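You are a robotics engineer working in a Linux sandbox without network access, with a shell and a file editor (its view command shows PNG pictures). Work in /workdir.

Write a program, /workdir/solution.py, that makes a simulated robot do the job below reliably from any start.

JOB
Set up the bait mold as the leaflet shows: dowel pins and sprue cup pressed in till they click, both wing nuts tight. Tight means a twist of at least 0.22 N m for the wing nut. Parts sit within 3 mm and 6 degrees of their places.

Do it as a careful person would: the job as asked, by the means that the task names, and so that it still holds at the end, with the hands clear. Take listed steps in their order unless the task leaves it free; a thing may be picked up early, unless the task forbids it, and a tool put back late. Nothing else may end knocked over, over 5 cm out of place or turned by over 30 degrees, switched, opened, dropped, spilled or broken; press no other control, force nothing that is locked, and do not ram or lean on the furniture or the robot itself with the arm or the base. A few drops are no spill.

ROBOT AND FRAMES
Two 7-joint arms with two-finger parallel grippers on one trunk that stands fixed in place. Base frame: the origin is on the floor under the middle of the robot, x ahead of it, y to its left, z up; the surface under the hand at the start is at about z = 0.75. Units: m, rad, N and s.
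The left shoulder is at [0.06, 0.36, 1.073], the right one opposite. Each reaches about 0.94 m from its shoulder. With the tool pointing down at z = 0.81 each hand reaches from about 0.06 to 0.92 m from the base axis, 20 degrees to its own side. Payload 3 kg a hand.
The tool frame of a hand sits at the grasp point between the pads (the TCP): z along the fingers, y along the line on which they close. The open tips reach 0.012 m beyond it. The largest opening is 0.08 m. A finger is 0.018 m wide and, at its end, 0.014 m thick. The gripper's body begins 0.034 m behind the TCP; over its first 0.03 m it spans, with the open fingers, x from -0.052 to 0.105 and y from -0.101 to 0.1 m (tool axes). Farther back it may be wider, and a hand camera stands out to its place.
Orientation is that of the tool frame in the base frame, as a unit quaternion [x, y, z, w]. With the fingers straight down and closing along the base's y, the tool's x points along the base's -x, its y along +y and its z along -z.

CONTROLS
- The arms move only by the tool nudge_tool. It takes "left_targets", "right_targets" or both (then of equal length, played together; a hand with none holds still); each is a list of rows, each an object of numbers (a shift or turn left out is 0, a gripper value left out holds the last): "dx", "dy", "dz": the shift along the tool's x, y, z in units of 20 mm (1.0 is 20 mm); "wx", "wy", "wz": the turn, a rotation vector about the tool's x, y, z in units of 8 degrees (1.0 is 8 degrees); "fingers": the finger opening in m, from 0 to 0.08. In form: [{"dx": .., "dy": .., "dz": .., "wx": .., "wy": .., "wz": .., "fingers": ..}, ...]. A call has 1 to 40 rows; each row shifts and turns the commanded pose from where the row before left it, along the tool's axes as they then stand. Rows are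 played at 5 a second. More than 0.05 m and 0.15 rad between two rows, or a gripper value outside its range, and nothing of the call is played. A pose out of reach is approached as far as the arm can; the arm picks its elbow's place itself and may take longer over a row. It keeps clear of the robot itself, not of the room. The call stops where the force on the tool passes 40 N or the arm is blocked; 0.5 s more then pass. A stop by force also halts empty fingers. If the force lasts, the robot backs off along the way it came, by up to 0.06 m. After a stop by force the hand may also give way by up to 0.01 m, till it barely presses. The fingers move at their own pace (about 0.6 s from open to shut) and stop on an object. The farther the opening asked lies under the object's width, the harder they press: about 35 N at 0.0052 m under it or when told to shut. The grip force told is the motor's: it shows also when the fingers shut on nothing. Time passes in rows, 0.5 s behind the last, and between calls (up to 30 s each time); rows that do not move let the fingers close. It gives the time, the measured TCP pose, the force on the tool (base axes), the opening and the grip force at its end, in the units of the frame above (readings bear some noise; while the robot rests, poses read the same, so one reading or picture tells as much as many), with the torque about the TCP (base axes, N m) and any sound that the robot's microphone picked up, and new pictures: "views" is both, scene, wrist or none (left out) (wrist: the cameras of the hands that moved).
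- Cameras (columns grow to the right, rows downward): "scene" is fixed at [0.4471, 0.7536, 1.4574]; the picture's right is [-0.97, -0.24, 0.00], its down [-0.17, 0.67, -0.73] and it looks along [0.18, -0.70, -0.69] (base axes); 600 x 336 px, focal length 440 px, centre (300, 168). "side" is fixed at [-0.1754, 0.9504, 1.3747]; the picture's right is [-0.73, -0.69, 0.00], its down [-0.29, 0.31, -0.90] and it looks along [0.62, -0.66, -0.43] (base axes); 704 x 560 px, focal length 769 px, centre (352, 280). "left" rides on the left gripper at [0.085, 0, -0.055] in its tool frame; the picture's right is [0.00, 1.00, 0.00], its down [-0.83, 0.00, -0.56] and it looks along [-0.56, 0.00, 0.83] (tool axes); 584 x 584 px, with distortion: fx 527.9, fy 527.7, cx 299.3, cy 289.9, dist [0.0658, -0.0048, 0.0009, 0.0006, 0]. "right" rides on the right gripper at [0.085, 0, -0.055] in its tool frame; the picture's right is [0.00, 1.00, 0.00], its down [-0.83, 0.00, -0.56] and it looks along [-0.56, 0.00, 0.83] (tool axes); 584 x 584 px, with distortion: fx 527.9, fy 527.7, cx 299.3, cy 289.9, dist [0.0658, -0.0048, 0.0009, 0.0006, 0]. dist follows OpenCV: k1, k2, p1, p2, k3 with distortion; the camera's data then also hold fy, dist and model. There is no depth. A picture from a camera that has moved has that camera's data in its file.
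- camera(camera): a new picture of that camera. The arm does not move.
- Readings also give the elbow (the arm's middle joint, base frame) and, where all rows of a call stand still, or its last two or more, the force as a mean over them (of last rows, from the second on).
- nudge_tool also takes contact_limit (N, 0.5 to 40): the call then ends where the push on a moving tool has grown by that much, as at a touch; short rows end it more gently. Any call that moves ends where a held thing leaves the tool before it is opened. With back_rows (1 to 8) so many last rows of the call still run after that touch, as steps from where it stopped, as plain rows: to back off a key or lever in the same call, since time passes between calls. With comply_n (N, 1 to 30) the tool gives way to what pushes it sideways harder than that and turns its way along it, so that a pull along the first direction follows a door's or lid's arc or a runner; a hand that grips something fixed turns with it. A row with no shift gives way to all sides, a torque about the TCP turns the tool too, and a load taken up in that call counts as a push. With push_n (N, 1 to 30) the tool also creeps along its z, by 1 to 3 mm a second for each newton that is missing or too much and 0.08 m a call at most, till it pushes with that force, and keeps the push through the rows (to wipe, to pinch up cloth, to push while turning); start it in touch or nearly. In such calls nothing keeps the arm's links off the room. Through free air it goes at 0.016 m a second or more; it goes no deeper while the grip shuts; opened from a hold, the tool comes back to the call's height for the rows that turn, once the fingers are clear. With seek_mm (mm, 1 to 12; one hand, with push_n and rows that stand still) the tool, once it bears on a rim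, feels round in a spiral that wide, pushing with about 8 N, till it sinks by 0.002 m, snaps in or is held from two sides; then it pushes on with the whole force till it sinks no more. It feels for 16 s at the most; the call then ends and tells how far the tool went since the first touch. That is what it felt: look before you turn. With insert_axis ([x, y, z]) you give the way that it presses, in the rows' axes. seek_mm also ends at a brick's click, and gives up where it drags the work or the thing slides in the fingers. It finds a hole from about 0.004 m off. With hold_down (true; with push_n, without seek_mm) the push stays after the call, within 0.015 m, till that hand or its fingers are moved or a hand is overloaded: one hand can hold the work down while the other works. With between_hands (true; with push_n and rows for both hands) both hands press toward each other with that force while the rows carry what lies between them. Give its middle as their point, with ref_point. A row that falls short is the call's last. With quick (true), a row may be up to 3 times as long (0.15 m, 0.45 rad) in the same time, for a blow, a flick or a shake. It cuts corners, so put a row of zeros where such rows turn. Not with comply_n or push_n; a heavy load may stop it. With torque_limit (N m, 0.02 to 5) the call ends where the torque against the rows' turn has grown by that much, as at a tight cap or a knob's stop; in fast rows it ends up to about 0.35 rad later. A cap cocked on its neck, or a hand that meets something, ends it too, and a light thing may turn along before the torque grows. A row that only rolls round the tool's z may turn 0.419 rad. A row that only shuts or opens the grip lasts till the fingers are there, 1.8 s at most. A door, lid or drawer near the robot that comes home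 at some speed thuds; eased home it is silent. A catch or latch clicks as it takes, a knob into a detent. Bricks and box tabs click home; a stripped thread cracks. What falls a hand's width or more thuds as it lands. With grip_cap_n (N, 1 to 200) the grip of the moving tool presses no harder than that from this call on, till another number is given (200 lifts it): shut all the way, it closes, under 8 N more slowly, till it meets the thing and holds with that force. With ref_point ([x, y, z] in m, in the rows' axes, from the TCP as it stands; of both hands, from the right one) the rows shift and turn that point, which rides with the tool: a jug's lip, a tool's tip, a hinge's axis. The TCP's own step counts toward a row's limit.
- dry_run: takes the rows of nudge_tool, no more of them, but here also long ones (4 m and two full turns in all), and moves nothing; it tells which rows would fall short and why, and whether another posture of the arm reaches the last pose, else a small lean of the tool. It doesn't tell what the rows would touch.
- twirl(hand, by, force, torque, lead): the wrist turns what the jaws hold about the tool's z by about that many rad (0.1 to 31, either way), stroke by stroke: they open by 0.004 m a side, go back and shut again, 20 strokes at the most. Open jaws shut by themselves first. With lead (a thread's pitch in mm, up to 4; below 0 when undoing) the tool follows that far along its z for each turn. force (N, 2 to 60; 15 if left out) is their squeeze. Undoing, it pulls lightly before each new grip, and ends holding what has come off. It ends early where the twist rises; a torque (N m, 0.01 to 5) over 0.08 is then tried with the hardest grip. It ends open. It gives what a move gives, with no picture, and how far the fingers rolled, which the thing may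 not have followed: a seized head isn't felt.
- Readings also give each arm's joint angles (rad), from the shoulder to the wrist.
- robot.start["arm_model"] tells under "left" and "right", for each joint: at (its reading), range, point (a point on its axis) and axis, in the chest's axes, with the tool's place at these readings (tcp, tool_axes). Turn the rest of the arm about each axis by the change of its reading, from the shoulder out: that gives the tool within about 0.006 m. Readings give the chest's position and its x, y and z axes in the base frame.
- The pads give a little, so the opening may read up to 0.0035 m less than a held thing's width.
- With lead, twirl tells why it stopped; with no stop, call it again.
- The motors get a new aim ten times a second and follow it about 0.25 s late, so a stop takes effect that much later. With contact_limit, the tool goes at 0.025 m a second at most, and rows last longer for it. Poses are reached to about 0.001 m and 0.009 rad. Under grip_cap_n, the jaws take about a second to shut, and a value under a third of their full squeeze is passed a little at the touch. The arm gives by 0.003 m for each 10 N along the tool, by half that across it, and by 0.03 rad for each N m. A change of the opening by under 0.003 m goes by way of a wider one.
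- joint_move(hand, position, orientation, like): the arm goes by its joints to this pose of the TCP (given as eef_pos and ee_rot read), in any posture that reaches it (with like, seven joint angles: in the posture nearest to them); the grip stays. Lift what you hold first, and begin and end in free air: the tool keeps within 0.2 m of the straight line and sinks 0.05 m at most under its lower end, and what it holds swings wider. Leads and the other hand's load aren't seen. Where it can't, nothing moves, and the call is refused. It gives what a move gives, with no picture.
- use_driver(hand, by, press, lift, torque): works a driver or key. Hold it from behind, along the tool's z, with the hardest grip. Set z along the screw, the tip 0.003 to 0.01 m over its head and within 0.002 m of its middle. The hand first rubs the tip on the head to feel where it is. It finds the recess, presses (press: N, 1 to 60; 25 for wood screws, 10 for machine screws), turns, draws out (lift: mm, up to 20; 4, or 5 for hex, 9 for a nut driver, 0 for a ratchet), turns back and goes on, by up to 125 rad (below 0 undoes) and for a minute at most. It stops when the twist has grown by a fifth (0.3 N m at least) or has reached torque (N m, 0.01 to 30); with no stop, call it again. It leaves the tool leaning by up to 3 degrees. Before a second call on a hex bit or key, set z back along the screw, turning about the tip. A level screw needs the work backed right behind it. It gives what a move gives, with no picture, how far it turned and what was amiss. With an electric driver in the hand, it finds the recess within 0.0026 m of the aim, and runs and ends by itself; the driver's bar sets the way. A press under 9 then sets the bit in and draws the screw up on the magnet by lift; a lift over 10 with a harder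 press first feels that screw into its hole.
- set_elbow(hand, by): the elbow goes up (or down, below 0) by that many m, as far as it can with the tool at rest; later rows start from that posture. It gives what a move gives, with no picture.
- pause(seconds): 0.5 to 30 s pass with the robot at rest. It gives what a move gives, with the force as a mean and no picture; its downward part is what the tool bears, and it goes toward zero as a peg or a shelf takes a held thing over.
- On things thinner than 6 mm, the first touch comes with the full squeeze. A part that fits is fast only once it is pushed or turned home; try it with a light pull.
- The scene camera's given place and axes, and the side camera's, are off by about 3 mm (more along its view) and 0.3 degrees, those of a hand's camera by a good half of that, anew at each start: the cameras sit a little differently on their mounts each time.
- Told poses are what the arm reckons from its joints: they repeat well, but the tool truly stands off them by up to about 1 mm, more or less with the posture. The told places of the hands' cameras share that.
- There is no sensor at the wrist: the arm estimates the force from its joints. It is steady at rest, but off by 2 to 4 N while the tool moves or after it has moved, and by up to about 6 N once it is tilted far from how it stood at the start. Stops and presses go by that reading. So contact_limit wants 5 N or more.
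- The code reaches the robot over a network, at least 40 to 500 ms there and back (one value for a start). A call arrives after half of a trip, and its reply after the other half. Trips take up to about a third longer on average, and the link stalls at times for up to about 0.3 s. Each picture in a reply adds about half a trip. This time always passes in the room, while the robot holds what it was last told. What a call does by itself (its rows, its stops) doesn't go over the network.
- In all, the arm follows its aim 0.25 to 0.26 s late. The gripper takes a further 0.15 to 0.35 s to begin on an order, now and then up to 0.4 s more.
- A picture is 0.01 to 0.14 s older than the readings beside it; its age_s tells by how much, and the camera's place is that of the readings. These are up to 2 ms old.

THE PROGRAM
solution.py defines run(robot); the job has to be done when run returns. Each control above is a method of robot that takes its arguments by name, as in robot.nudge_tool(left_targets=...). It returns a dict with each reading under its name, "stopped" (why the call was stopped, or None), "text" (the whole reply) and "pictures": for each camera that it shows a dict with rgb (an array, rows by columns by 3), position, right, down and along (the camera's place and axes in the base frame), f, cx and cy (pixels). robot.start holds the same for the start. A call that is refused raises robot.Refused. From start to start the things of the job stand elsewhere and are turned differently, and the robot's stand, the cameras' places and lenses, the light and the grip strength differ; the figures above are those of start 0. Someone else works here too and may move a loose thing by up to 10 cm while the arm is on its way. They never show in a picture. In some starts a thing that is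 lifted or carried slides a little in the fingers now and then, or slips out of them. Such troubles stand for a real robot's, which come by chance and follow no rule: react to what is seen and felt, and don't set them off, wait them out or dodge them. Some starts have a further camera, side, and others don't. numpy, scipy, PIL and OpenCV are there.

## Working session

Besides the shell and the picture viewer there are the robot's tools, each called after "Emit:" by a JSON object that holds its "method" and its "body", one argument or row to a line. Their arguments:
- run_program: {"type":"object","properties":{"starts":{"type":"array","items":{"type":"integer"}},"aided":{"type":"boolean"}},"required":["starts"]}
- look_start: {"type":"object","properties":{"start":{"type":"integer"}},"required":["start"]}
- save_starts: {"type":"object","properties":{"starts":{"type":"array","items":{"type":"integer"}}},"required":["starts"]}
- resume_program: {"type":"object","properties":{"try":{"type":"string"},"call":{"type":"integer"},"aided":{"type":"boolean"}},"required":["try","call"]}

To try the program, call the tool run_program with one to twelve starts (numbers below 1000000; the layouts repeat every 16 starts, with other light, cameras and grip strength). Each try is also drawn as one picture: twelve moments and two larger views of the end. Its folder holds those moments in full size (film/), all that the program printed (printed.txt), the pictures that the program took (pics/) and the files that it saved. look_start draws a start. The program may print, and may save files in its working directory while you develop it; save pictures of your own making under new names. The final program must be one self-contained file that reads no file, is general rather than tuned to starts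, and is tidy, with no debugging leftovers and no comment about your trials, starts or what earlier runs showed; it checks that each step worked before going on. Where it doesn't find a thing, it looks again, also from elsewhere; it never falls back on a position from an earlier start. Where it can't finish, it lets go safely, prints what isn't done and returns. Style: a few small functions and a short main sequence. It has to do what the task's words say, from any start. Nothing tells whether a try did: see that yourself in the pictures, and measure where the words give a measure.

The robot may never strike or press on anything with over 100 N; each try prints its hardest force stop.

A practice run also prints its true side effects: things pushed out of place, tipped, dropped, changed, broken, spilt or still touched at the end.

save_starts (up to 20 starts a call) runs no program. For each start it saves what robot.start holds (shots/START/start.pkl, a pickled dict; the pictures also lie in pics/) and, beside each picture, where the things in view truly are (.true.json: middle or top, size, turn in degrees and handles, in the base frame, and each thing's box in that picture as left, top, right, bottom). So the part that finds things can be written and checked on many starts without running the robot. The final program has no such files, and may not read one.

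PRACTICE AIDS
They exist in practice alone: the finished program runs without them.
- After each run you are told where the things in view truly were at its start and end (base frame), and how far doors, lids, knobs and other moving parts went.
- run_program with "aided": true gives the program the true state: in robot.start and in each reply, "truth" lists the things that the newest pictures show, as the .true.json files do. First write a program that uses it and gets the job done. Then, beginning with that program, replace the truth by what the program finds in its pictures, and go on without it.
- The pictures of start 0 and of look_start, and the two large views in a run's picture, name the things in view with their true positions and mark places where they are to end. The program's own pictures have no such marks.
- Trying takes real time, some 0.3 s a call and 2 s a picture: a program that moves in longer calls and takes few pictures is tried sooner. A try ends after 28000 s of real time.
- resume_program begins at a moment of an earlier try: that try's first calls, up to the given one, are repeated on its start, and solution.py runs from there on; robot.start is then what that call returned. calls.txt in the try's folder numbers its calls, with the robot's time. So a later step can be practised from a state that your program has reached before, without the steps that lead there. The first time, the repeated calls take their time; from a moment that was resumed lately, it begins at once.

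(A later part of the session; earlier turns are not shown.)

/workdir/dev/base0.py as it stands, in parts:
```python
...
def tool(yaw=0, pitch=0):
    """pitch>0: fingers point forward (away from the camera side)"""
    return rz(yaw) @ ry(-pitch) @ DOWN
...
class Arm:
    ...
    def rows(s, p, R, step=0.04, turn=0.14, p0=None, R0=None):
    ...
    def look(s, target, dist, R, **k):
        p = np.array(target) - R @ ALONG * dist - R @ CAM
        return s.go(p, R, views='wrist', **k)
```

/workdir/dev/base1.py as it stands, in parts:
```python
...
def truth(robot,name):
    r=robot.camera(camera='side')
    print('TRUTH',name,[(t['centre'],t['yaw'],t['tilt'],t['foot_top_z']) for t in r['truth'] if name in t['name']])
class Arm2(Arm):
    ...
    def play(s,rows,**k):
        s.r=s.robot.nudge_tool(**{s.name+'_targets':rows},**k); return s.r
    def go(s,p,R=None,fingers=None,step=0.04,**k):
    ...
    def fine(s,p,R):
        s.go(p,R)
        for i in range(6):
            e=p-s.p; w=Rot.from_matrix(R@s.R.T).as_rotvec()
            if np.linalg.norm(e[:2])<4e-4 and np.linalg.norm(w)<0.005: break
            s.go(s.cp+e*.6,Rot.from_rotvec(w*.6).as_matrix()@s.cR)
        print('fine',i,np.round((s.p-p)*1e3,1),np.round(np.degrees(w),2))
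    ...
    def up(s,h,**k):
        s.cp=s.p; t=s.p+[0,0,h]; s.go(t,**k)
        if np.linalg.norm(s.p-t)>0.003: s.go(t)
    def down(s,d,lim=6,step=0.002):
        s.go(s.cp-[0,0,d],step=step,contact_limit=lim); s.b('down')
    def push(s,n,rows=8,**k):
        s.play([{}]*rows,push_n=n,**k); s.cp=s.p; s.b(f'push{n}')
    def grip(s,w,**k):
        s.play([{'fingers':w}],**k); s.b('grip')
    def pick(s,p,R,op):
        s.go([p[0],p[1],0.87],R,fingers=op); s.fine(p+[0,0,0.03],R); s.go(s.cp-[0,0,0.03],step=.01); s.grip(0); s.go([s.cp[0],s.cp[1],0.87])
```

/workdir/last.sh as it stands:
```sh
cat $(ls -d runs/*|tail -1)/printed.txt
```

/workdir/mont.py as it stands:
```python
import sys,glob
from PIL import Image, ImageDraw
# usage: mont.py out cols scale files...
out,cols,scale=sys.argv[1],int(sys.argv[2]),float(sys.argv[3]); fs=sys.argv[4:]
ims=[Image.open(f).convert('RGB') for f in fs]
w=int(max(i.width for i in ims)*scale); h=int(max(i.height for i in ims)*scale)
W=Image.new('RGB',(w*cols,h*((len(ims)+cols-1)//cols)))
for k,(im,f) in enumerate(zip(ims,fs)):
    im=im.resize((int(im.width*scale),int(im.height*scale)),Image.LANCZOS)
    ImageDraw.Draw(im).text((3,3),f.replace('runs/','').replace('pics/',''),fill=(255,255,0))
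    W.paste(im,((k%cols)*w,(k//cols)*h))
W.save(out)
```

```bash
cd /workdir; bash last.sh | cut -c1-330 | head -22
```

```text
fine 0 [0.2 0.3 0.7] [ 0.22 -0.14 -0.08]
grip t 198.7 p [0.5808, -0.1601, 0.7756] F [-1.6, -0.8, -0.8] T [0.32, -0.18, 0.16] gap 0.0143 45.0 q7 -0.653 
fine 5 [-0.4  0.3  0.4] [ 0.22 -0.14  0.33]
TRUTH nut [([0.579, -0.08, 0.826], 61.0, 1, [0.816, 0.837]), ([0.685, -0.3, 0.771], -113.0, 0, [0.76, 0.781])]
STOP stopped in row 6 (right hand): the force on the tool changed by as much as was asked; the commanded 
down t 210.4 p [0.5792, -0.08, 0.8233] F [0.7, 0.7, -0.7] T [-0.03, 0.17, 0.12] gap 0.0143 44.3 q7 -0.522 stopped in row 6 (right hand): the force on the tool changed by as much as was asked; the commanded pose now lies on the row's line, as far along as the tool got
TRUTH nut [([0.58, -0.08, 0.818], 61.0, 0, [0.807, 0.829]), ([0.685, -0.3, 0.771], -113.0, 0, [0.76, 0.781])]
turn t 212.5 p [0.5791, -0.0799, 0.8232] F [-3.2, 0.1, 5.3] T [0.08, -0.17, 0.22] gap 0.0143 45.1 q7 0.405 
TRUTH nut [([0.58, -0.08, 0.818], 1.0, 0, [0.807, 0.828]), ([0.685, -0.3, 0.771], -113.0, 0, [0.76, 0.781])]
turn t 214.3 p [0.5793, -0.0798, 0.823] F [-3.7, -1.6, 5.0] T [0.12, -0.06, 0.25] gap 0.0143 45.2 q7 1.332 
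TRUTH nut [([0.58, -0.08, 0.818], -59.0, 0, [0.807, 0.828]), ([0.685, -0.3, 0.771], -113.0, 0, [0.76, 0.781])]
turn t 216.0 p [0.5795, -0.0799, 0.823] F [-3.0, -0.4, 4.1] T [0.02, -0.02, 0.18] gap 0.0143 45.6 q7 2.094 
TRUTH nut [([0.58, -0.08, 0.817], -119.0, 0, [0.807, 0.828]), ([0.685, -0.3, 0.771], -113.0, 0, [0.76, 0.781])]
grip t 218.5 p [0.5795, -0.0798, 0.8231] F [-1.3, 1.2, -0.4] T [-0.03, -0.15, 0.06] gap 0.0598 0.0 q7 2.072 
short [-0.0006 -0.0003 -0.003 ]
TRUTH nut [([0.58, -0.08, 0.817], -119.0, 0, [0.807, 0.828]), ([0.685, -0.3, 0.771], -113.0, 0, [0.76, 0.781])]
fine 4 [0.  0.3 0. ] [ 0.    0.   -0.04]
grip t 232.1 p [0.6852, -0.3008, 0.7772] F [-0.5, -0.1, -1.6] T [0.12, -0.03, 0.02] gap 0.0379 44.9 q7 0.103 
fine 2 [0.3 0.2 0.1] [-0.21  0.14 -0.  ]
TRUTH nut [([0.58, -0.08, 0.817], -119.0, 0, [0.807, 0.828]), ([0.58, 0.08, 0.827], -30.0, 1, [0.816, 0.838])]
STOP stopped in row 7 (right hand): the force on the tool changed by as much as was asked; the commanded 
down t 241.9 p [0.5799, 0.0804, 0.8241] F [-0.6, -0.3, 0.3] T [0.07, -0.09, 0.26] gap 0.0379 45.2 q7 -0.504 stopped in row 7 (right hand): the force on the tool changed by as much as was asked; the commanded pose now lies on the row's line, as far along as the tool got
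```

```bash
cd /workdir
cat > dev/e6.py <<'E'
def run(robot):
    L, A = Arm2(robot, 'left'), Arm2(robot, 'right')
    m=np.array([0.5875,0,0.786])
    R=tool(60)
    A.pick(np.array([0.661,-0.146,0.76+0.027]),R,0.04)
    R=tool(0)
    t=m+[.024,0,0.014+0.027]
    A.go([t[0],t[1],.87],R,views='wrist'); A.fine(t+[0,0,.004],R); truth(robot,'cup'); A.down(0.015,6); truth(robot,'cup'); robot.camera(camera='right')
    A.push(8); A.push(12); A.push(20); truth(robot,'cup'); A.grip(0.035); A.up(0.05,views='wrist')
    R=tool(40); t=m+[-.008,.08,0.014+0.017]
    A.go([t[0],t[1],.87],R,fingers=0.05); A.fine(t,R); A.grip(0)
    for i in range(3):
        A.play([{'wz':-0.125},{},{}]); print('back',A.r['right_torque'][2],np.round(np.degrees(np.arctan2(-A.R[1,0],-A.R[0,0])),1))
    for i in range(30):
        A.play([{'wz':0.25},{},{}]); print(i,A.r['right_torque'][2],np.round(np.degrees(np.arctan2(-A.R[1,0],-A.R[0,0])),1),A.gap,A.r.get('heard'))
        if i%6==5: truth(robot,'nut')
    print(A.r.keys())
    A.grip(0.06); A.cp,A.cR=A.p,A.R; A.up(0.05,views='wrist')
E
cat dev/base0.py dev/base1.py dev/e6.py > solution.py
```

```text
(no output)
```

Emit:
{"method": "resume_program", "body": {
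  "try": "runs/007_start9",
  "call": 192,
  "aided": true
}}

```text
start 9: the program ran to its end; ended at 512 s after 69 calls; force stops 0; side effects: none; picture: runs/008_start9/film.png
truly, at the start (base frame, m): thick core rod middle [0.588, 0.234, 0.777], turned -90.0 degrees; thin core rod middle [0.588, 0.278, 0.776], turned -90.0 degrees; thin core rod middle [0.588, 0.146, 0.776], turned -90.0 degrees; thick core rod middle [0.588, 0.19, 0.777], turned -90.0 degrees; mold top middle [0.728, 0.0, 0.786], turned -90.0 degrees; dowel pin middle [0.457, 0.015, 0.762], turned -63.0 degrees; dowel pin middle [0.589, -0.325, 0.762], turned 112.0 degrees; wing nut middle [0.581, -0.16, 0.771], turned 61.0 degrees; wing nut middle [0.685, -0.3, 0.771], turned -113.0 degrees; sprue cup middle [0.661, -0.146, 0.774], turned 144.0 degrees; bait mold middle [0.591, 0.0, 0.786], turned -90.0 degrees; mold work board middle [0.633, 0.0, 0.762], turned -90.0 degrees
truly, at the end (base frame, m): thick core rod middle [0.567, 0.051, 0.786], turned -90.0 degrees; thin core rod middle [0.567, 0.017, 0.786], turned -90.0 degrees; thin core rod middle [0.567, -0.017, 0.786], turned -89.0 degrees; thick core rod middle [0.567, -0.051, 0.786], turned -90.0 degrees; mold top middle [0.587, 0.001, 0.804], turned -90.0 degrees; dowel pin middle [0.61, 0.081, 0.785], turned -62.0 degrees; wing nut middle [0.58, -0.08, 0.817], turned -119.0 degrees; wing nut middle [0.579, 0.08, 0.811], turned -38.0 degrees; sprue cup middle [0.611, 0.001, 0.804], turned 80.0 degrees; bait mold middle [0.59, 0.0, 0.786], turned -90.0 degrees; mold work board middle [0.633, 0.0, 0.762], turned -90.0 degrees; leaflet middle [0.95, 0.084, 0.883], turned -77.0 degrees
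] gap 0.0217 44.7 q7 0.623 
push12 t 450.2 p [0.6121, 0.0004, 0.8171] F [-4.0, -1.0, 11.4] T [0.12, -0.18, 0.12] gap 0.0217 45.0 q7 0.623 
push20 t 452.6 p [0.6128, 0.0004, 0.8149] F [-5.2, -2.0, 17.7] T [0.12, -0.12, 0.3] gap 0.0215 45.4 q7 0.623 
TRUTH cup [([0.612, 0.0, 0.804], 80.0, 0, [0.79, 0.818])]
grip t 454.6 p [0.6129, 0.0003, 0.8146] F [0.9, 1.4, -1.7] T [0.01, -0.09, 0.25] gap 0.0352 0.1 q7 0.621 
short [-0.0017 -0.0006 -0.0115]
fine 1 [ 0.1 -0.2  0.1] [-0.08  0.22 -0.13]
grip t 462.4 p [0.5797, 0.0802, 0.8172] F [0.6, 0.7, -1.7] T [0.17, -0.12, 0.01] gap 0.0379 45.3 q7 0.126 
back -0.3 40.9
back 0.09 41.9
back -0.05 42.8
0 0.22 41.7 0.0379 None
1 0.48 39.4 0.0379 None
2 0.15 37.7 0.0379 None
3 0.54 35.5 0.0379 None
4 0.34 33.8 0.0379 None
5 0.56 31.7 0.0379 None
TRUTH nut [([0.58, -0.08, 0.817], -119.0, 0, [0.807, 0.828]), ([0.58, 0.08, 0.811], -57.0, 0, [0.8, 0.821])]
6 0.66 29.9 0.0379 None
7 0.48 27.9 0.0379 None
8 0.55 26.1 0.0379 None
9 0.3 23.9 0.0379 None
10 0.58 21.4 0.0379 None
11 0.28 19.6 0.0379 None
TRUTH nut [([0.58, -0.08, 0.817], -119.0, 0, [0.807, 0.828]), ([0.58, 0.08, 0.811], -61.0, 0, [0.8, 0.821])]
12 0.13 17.5 0.0378 None
13 0.33 15.5 0.0376 None
14 0.11 13.2 0.0374 None
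15 -0.14 10.9 0.037 None
16 -0.13 8.9 0.0367 None
17 -0.2 7.3 0.0364 None
TRUTH nut [([0.58, -0.08, 0.817], -119.0, 0, [0.807, 0.828]), ([0.58, 0.08, 0.811], -61.0, 0, [0.8, 0.821])]
18 -0.53 4.7 0.0358 None
19 -0.28 2.7 0.0352 None
20 -0.18 0.6 0.0348 None
21 -0.04 -0.9 0.0129 None
22 0.11 -2.6 0.0129 None
23 0.08 -4.8 0.0129 None
TRUTH nut [([0.58, -0.08, 0.817], -119.0, 0, [0.807, 0.828]), ([0.579, 0.08, 0.811], -26.0, 0, [0.8, 0.821])]
24 0.16 -6.9 0.0129 None
25 0.12 -8.7 0.0129 None
26 0.22 -10.9 0.0129 None
27 0.27 -12.7 0.0129 None
28 0.32 -14.7 0.0129 None
29 0.34 -16.6 0.0129 None
TRUTH nut [([0.58, -0.08, 0.817], -119.0, 0, [0.807, 0.828]), ([0.579, 0.08, 0.811], -38.0, 0, [0.8, 0.821])]
dict_keys(['stopped', 'text', 'clock', 'left_eef_pos', 'left_ee_rot', 'left_force', 'left_mean force', 'left_torque', 'left_finger_gap', 'left_finger_force', 'left_joint angles', 'left_elbow', 'right_eef_pos', 'right_ee_rot', 'right_force', 'right_mean force', 'right_torque', 'right_finger_gap', 'right_finger_force', 'right_joint angles', 'right_elbow', "right joints allow a turn about the tool's z of", 'chest position', 'chest axes', 'truth', 'pictures'])
grip t 510.8 p [0.5803, 0.0797, 0.8177] F [-0.3, 0.8, -0.4] T [-0.02, 0.08, 0.22] gap 0.0595 0.0 q7 1.004
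```

```bash
cd /workdir; bash last.sh | cut -c1-200 | head -24; tail -3 runs/007*/calls.txt
```

```text
fine 5 [-0.3  0.1  0.6] [0.26 0.02 0.16]
grip t 436.0 p [0.6608, -0.1454, 0.787] F [0.1, 2.0, -1.7] T [-0.1, -0.04, 0.29] gap 0.0217 44.3 q7 -0.559 
fine 1 [ 0.1 -0.2 -0.1] [0.11 0.11 0.  ]
TRUTH cup [([0.612, 0.0, 0.818], 84.0, 0, [0.804, 0.832])]
STOP stopped in row 8 (right hand): the force on the tool changed by as much as was asked; the commanded 
down t 444.9 p [0.612, 0.0004, 0.8172] F [0.9, 2.1, -4.7] T [0.14, -0.21, 0.14] gap 0.0217 45.0 q7 0.623 heard: snap | stopped in row 8 (right hand): the force on the tool changed by as much as was as
TRUTH cup [([0.612, 0.0, 0.804], 84.0, 0, [0.79, 0.818])]
push8 t 447.9 p [0.6121, 0.0004, 0.8171] F [-4.3, -0.1, 6.4] T [0.12, -0.18, 0.11] gap 0.0217 44.7 q7 0.623 
push12 t 450.2 p [0.6121, 0.0004, 0.8171] F [-4.0, -1.0, 11.4] T [0.12, -0.18, 0.12] gap 0.0217 45.0 q7 0.623 
push20 t 452.6 p [0.6128, 0.0004, 0.8149] F [-5.2, -2.0, 17.7] T [0.12, -0.12, 0.3] gap 0.0215 45.4 q7 0.623 
TRUTH cup [([0.612, 0.0, 0.804], 80.0, 0, [0.79, 0.818])]
grip t 454.6 p [0.6129, 0.0003, 0.8146] F [0.9, 1.4, -1.7] T [0.01, -0.09, 0.25] gap 0.0352 0.1 q7 0.621 
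short [-0.0017 -0.0006 -0.0115]
fine 1 [ 0.1 -0.2  0.1] [-0.08  0.22 -0.13]
grip t 462.4 p [0.5797, 0.0802, 0.8172] F [0.6, 0.7, -1.7] T [0.17, -0.12, 0.01] gap 0.0379 45.3 q7 0.126 
back -0.3 40.9
back 0.09 41.9
back -0.05 42.8
0 0.22 41.7 0.0379 None
1 0.48 39.4 0.0379 None
2 0.15 37.7 0.0379 None
3 0.54 35.5 0.0379 None
4 0.34 33.8 0.0379 None
5 0.56 31.7 0.0379 None
190 422.7 s twirl
191 422.9 s camera
192 424.1 s nudge_tool
```

```bash
cd /workdir
cat > dev/e6.py <<'E'
def run(robot):
    L, A = Arm2(robot, 'left'), Arm2(robot, 'right')
    m=np.array([0.5875,0,0.786])
    R=tool(130); t=m+[-.008,.08,0.014+0.015]
    A.go([t[0],t[1],.87],R,fingers=0.03); A.fine(t,R); A.grip(0)
    def nut():
        r=robot.camera(camera='side'); return [(t['yaw'],t['foot_top_z'][0]) for t in r['truth'] if 'nut' in t['name'] and t['centre'][1]>0]
    yaw=lambda:float(np.round(np.degrees(np.arctan2(-A.R[1,0],-A.R[0,0])),1))
    A.play([{'wz':-1}]*8); print(yaw(),nut())
    for k in range(16):
        T=[]
        for i in range(4):
            A.play([{'wz':0.375},{}]); T.append(A.r['right_torque'][2])
            if 'heard' in A.r['text']: print(A.r['text'].split('heard')[1][:30])
        print(yaw(),T,round(np.mean(T),2),A.gap,nut())
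    A.grip(0.06); A.cp,A.cR=A.p,A.R; A.up(0.05,views='wrist')
E
cat dev/base0.py dev/base1.py dev/e6.py > solution.py
```

```text
(no output)
```

Emit:
{"method": "resume_program", "body": {
  "try": "runs/007_start9",
  "call": 192,
  "aided": true
}}

```text
start 9: the program ran to its end; ended at 513 s after 88 calls; force stops 0; side effects: none; picture: runs/009_start9/film.png
truly, at the start (base frame, m): thick core rod middle [0.588, 0.234, 0.777], turned -90.0 degrees; thin core rod middle [0.588, 0.278, 0.776], turned -90.0 degrees; thin core rod middle [0.588, 0.146, 0.776], turned -90.0 degrees; thick core rod middle [0.588, 0.19, 0.777], turned -90.0 degrees; mold top middle [0.728, 0.0, 0.786], turned -90.0 degrees; dowel pin middle [0.457, 0.015, 0.762], turned -63.0 degrees; dowel pin middle [0.589, -0.325, 0.762], turned 112.0 degrees; wing nut middle [0.581, -0.16, 0.771], turned 61.0 degrees; wing nut middle [0.685, -0.3, 0.771], turned -113.0 degrees; sprue cup middle [0.661, -0.146, 0.774], turned 144.0 degrees; bait mold middle [0.591, 0.0, 0.786], turned -90.0 degrees; mold work board middle [0.633, 0.0, 0.762], turned -90.0 degrees
truly, at the end (base frame, m): thick core rod middle [0.568, 0.051, 0.786], turned -91.0 degrees; thin core rod middle [0.568, 0.017, 0.786], turned -91.0 degrees; thin core rod middle [0.567, -0.017, 0.786], turned -90.0 degrees; thick core rod middle [0.567, -0.05, 0.786], turned -91.0 degrees; mold top middle [0.588, 0.001, 0.804], turned -91.0 degrees; dowel pin middle [0.612, 0.08, 0.785], turned -63.0 degrees; wing nut middle [0.579, -0.08, 0.817], turned -120.0 degrees; wing nut middle [0.581, 0.08, 0.81], turned -129.0 degrees; sprue cup middle [0.661, -0.146, 0.774], turned 144.0 degrees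; bait mold middle [0.591, 0.0, 0.786], turned -91.0 degrees; mold work board middle [0.633, 0.0, 0.762], turned -90.0 degrees; leaflet middle [0.95, 0.084, 0.883], turned -77.0 degrees
fine 1 [ 0.3  0.  -0.2] [ 0.05  0.1  -0.2 ]
grip t 430.1 p [0.5795, 0.0799, 0.8146] F [-0.2, 0.4, -1.9] T [-0.12, -0.01, 0.14] gap 0.0145 44.8 q7 -1.306 
-165.7 [(-12.0, 0.8)]
-177.8 [0.08, 0.11, 0.22, 0.08] 0.12 0.0133 [(-22.0, 0.8)]
170.2 [0.14, 0.19, 0.09, 0.13] 0.14 0.0132 [(-33.0, 0.8)]
158.4 [0.08, 0.06, 0.08, 0.13] 0.09 0.0132 [(-42.0, 0.8)]
146.6 [0.16, 0.22, 0.14, 0.31] 0.21 0.0135 [(-48.0, 0.8)]
134.2 [0.26, 0.23, 0.26, 0.34] 0.27 0.0138 [(-49.0, 0.8)]
122.1 [0.33, 0.14, 0.05, 0.12] 0.16 0.0135 [(-49.0, 0.8)]
110.0 [0.01, -0.04, -0.01, 0.07] 0.01 0.0129 [(-49.0, 0.8)]
98.8 [0.26, 0.37, 0.43, 0.43] 0.37 0.013 [(-55.0, 0.8)]
87.3 [0.64, 0.47, 0.57, 0.62] 0.57 0.0132 [(-65.0, 0.8)]
75.5 [0.68, 0.75, 0.78, 0.99] 0.8 0.0137 [(-75.0, 0.8)]
64.1 [1.11, 1.07, 1.25, 1.39] 1.2 0.0141 [(-85.0, 0.8)]
52.5 [1.18, 1.17, 1.28, 1.41] 1.26 0.0149 [(-95.0, 0.8)]
41.1 [1.39, 1.49, 1.49, 1.67] 1.51 0.0163 [(-103.0, 0.8)]
29.4 [1.74, 1.66, 1.79, 1.73] 1.73 0.0181 [(-111.0, 0.8)]
17.7 [1.99, 1.86, 2.03, 1.94] 1.96 0.0201 [(-120.0, 0.8)]
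6.2 [2.15, 2.38, 2.38, 2.35] 2.32 0.0217 [(-129.0, 0.8)]
grip t 511.4 p [0.5803, 0.0796, 0.8151] F [-0.3, 1.5, -1.0] T [-0.18, 0.06, 0.14] gap 0.0598 0.1 q7 0.688
```

```bash
cd /workdir
ls runs/005_start9/pics/*right.png runs/007_start9/pics/*right.png runs/008_start9/pics/*right.png runs/006_start9/pics/*t.png | tr '\n' ' '; F=($(ls runs/005_start9/pics/*right.png | grep -v 000_ | head -3) $(ls runs/007_start9/pics/*right.png | grep -v 000_| tail -6 | head -5) $(ls runs/008_start9/pics/*right.png | grep -v 000_ | tail -4)); python3 mont.py v/a.png 4 0.75 ${F[@]}
```

```text
runs/005_start9/pics/000_right.png runs/005_start9/pics/013_right.png runs/005_start9/pics/014_right.png runs/005_start9/pics/020_right.png runs/005_start9/pics/032_right.png runs/005_start9/pics/040_right.png runs/006_start9/pics/000_left.png runs/006_start9/pics/000_right.png runs/006_start9/pics/079_left.png runs/006_start9/pics/105_left.png runs/006_start9/pics/125_left.png runs/006_start9/pics/141_left.png runs/006_start9/pics/167_right.png runs/007_start9/pics/177_right.png runs/007_start9/pics/189_right.png runs/007_start9/pics/198_right.png runs/007_start9/pics/211_right.png runs/007_start9/pics/218_right.png runs/007_start9/pics/228_right.png runs/008_start9/pics/230_right.png runs/008_start9/pics/242_right.png runs/008_start9/pics/249_right.png runs/008_start9/pics/255_right.png runs/008_start9/pics/302_right.png 
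```

View /workdir/v/a.png

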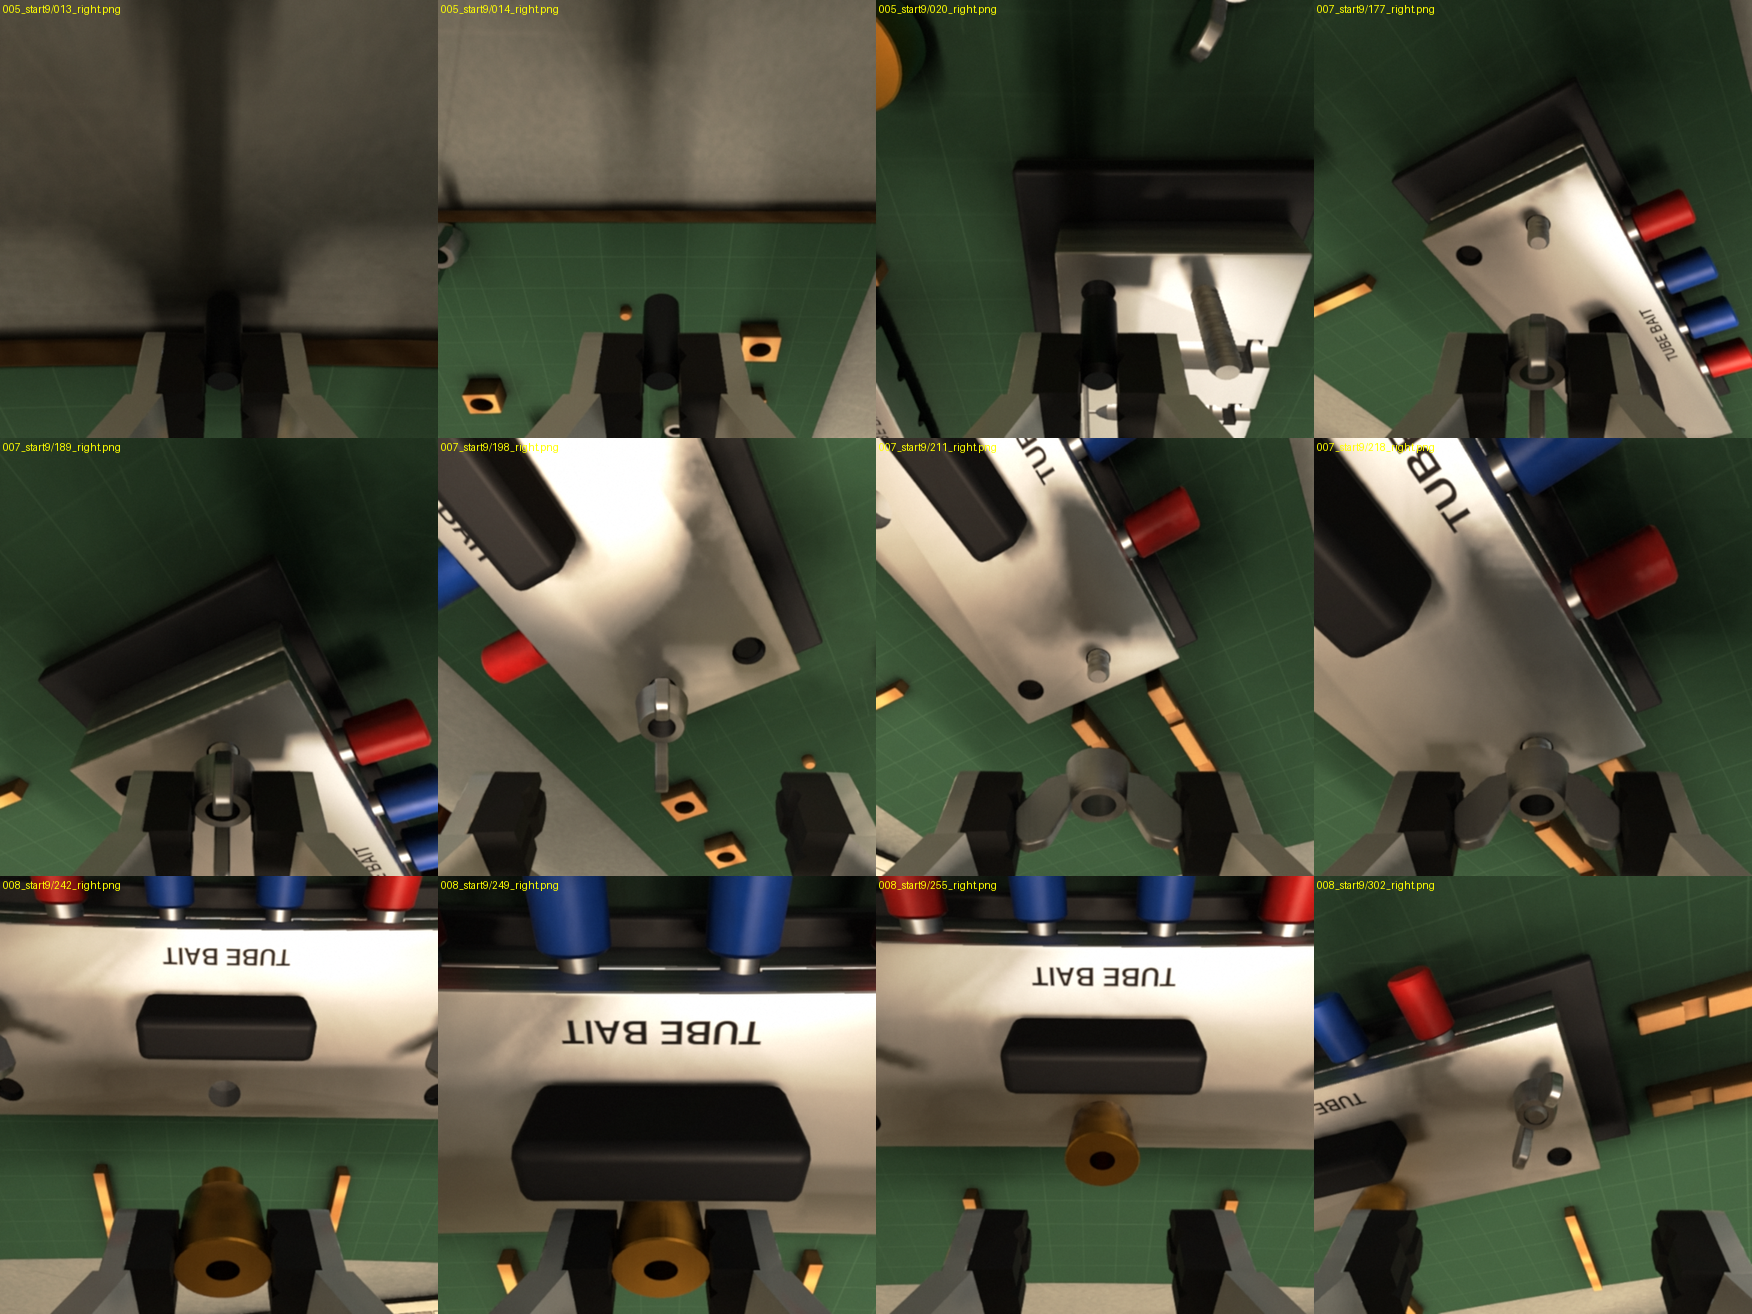

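```bash
cd /workdir
cat > dev/e7.py <<'E'
def run(robot):
    L, A = Arm2(robot, 'left'), Arm2(robot, 'right')
    for p,R in (([0.6,-0.2,0.9],tool(30)),([0.95,0,0.8],tool()),([0.6,-0.2,0.9],tool(-150))):
        r=robot.dry_run(right_targets=A.rows(np.array(p),R)); print({k:v for k,v in r.items() if not k.startswith(('left','right_','chest'))})
    L.go([0.3,0.5,1.1], tool())
    t=[0.85,-0.056,0.756]
    A.look(t,0.2,tool(0,5)); A.look(t,0.2,tool(50,15)); A.look(t,0.2,tool(-20,20))
    A.go([0.3,-0.5,1.1], tool())
    t=[0.842,0.125,0.755]
    L.look(t,0.2,tool(0,0)); L.look(t,0.2,tool(-50,15))
    L.go([0.3,0.5,1.1], tool(),views='both')
    L.go([0.3,0.5,1.1], tool(90,40),views='wrist')
    A.go([0.3,-0.5,1.1], tool(-90,40),views='wrist')
E
cat dev/base0.py dev/base1.py dev/e7.py > solution.py
```

```text
(no output)
```

Emit:
{"method": "run_program", "body": {
  "starts": [8],
  "aided": true
}}

```text
start 8: the program ran to its end; ended at 32 s after 13 calls; force stops 0; side effects: none; picture: runs/010_start8/film.png
truly, at the start (base frame, m): thick core rod middle [0.638, 0.334, 0.777], turned -90.0 degrees; thin core rod middle [0.638, 0.378, 0.776], turned -90.0 degrees; thin core rod middle [0.638, 0.246, 0.776], turned -90.0 degrees; thick core rod middle [0.638, 0.29, 0.777], turned -90.0 degrees; mold top middle [0.743, -0.182, 0.778], turned 11.0 degrees; dowel pin middle [0.842, 0.125, 0.755], turned 94.0 degrees; dowel pin middle [0.738, -0.109, 0.772], turned -34.0 degrees; wing nut middle [0.5, 0.075, 0.761], turned 81.0 degrees; wing nut middle [0.85, -0.056, 0.756], turned -111.0 degrees; sprue cup middle [0.723, -0.003, 0.774], turned -29.0 degrees; bait mold middle [0.641, 0.1, 0.786], turned -90.0 degrees; mold work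 board middle [0.683, 0.1, 0.762], turned -90.0 degrees
truly, at the end (base frame, m): thick core rod middle [0.638, 0.334, 0.777], turned -90.0 degrees; thin core rod middle [0.638, 0.378, 0.776], turned -90.0 degrees; thin core rod middle [0.638, 0.246, 0.776], turned -90.0 degrees; thick core rod middle [0.638, 0.29, 0.777], turned -90.0 degrees; mold top middle [0.743, -0.182, 0.778], turned 11.0 degrees; dowel pin middle [0.842, 0.125, 0.755], turned 94.0 degrees; dowel pin middle [0.738, -0.109, 0.772], turned -34.0 degrees; wing nut middle [0.5, 0.075, 0.761], turned 81.0 degrees; wing nut middle [0.85, -0.056, 0.756], turned -111.0 degrees; sprue cup middle [0.723, -0.003, 0.774], turned -29.0 degrees
[0.5, 0.075, 0.761], 'size': [0.039, 0.017, 0.021], 'yaw': 81.0, 'tilt': 0, 'foot_top_z': [0.75, 0.771]}, {'name': 'wing nut', 'centre': [0.85, -0.056, 0.756], 'size': [0.039, 0.017, 0.021], 'yaw': -111.0, 'tilt': 116, 'foot_top_z': [0.744, 0.769]}, {'name': 'sprue cup', 'centre': [0.723, -0.003, 0.774], 'size': [0.023, 0.023, 0.028], 'yaw': -29.0, 'tilt': 0, 'foot_top_z': [0.76, 0.788]}, {'name': 'bait mold', 'centre': [0.641, 0.1, 0.786], 'size': [0.224, 0.09, 0.052], 'yaw': -90.0, 'tilt': 0, 'foot_top_z': [0.76, 0.812]}, {'name': 'mold work board', 'centre': [0.683, 0.1, 0.762], 'size': [0.62, 0.29, 0.025], 'yaw': -90.0, 'tilt': 0, 'foot_top_z': [0.75, 0.775]}], 'pictures': {}}
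{'stopped': None, 'text': 'every row is in reach', 'every row is in reach': '', 'truth': [{'name': 'thick core rod', 'centre': [0.638, 0.334, 0.777], 'size': [0.016, 0.08, 0.016], 'yaw': -90.0, 'tilt': 0, 'foot_top_z': [0.769, 0.786]}, {'name': 'thin core rod', 'centre': [0.638, 0.378, 0.776], 'size': [0.014, 0.08, 0.014], 'yaw': -90.0, 'tilt': 0, 'foot_top_z': [0.769, 0.783]}, {'name': 'thin core rod', 'centre': [0.638, 0.246, 0.776], 'size': [0.014, 0.08, 0.014], 'yaw': -90.0, 'tilt': 0, 'foot_top_z': [0.769, 0.783]}, {'name': 'thick core rod', 'centre': [0.638, 0.29, 0.777], 'size': [0.016, 0.08, 0.016], 'yaw': -90.0, 'tilt': 0, 'foot_top_z': [0.769, 0.786]}, {'name': 'mold top', 'centre': [0.743, -0.182, 0.778], 'size': [0.19, 0.07, 0.036], 'yaw': 11.0, 'tilt': 0, 'foot_top_z': [0.76, 0.796]}, {'name': 'dowel pin', 'centre': [0.842, 0.125, 0.755], 'size': [0.01, 0.01, 0.025], 'yaw': 94.0, 'tilt': 90, 'foot_top_z': [0.748, 0.761]}, {'name': 'dowel pin', 'centre': [0.738, -0.109, 0.772], 'size': [0.01, 0.01, 0.025], 'yaw': -34.0, 'tilt': 0, 'foot_top_z': [0.76, 0.785]}, {'name': 'wing nut', 'centre': [0.5, 0.075, 0.761], 'size': [0.039, 0.017, 0.021], 'yaw': 81.0, 'tilt': 0, 'foot_top_z': [0.75, 0.771]}, {'name': 'wing nut', 'centre': [0.85, -0.056, 0.756], 'size': [0.039, 0.017, 0.021], 'yaw': -111.0, 'tilt': 116, 'foot_top_z': [0.744, 0.769]}, {'name': 'sprue cup', 'centre': [0.723, -0.003, 0.774], 'size': [0.023, 0.023, 0.028], 'yaw': -29.0, 'tilt': 0, 'foot_top_z': [0.76, 0.788]}, {'name': 'bait mold', 'centre': [0.641, 0.1, 0.786], 'size': [0.224, 0.09, 0.052], 'yaw': -90.0, 'tilt': 0, 'foot_top_z': [0.76, 0.812]}, {'name': 'mold work board', 'centre': [0.683, 0.1, 0.762], 'size': [0.62, 0.29, 0.025], 'yaw': -90.0, 'tilt': 0, 'foot_top_z': [0.75, 0.775]}], 'pictures':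 {}}
```

```bash
cd /workdir; R=$(ls -d runs/*|tail -1); python3 mont.py v/a.png 4 0.7 $(ls $R/pics/*.png | grep -v 000_)
```

```text
(no output)
```

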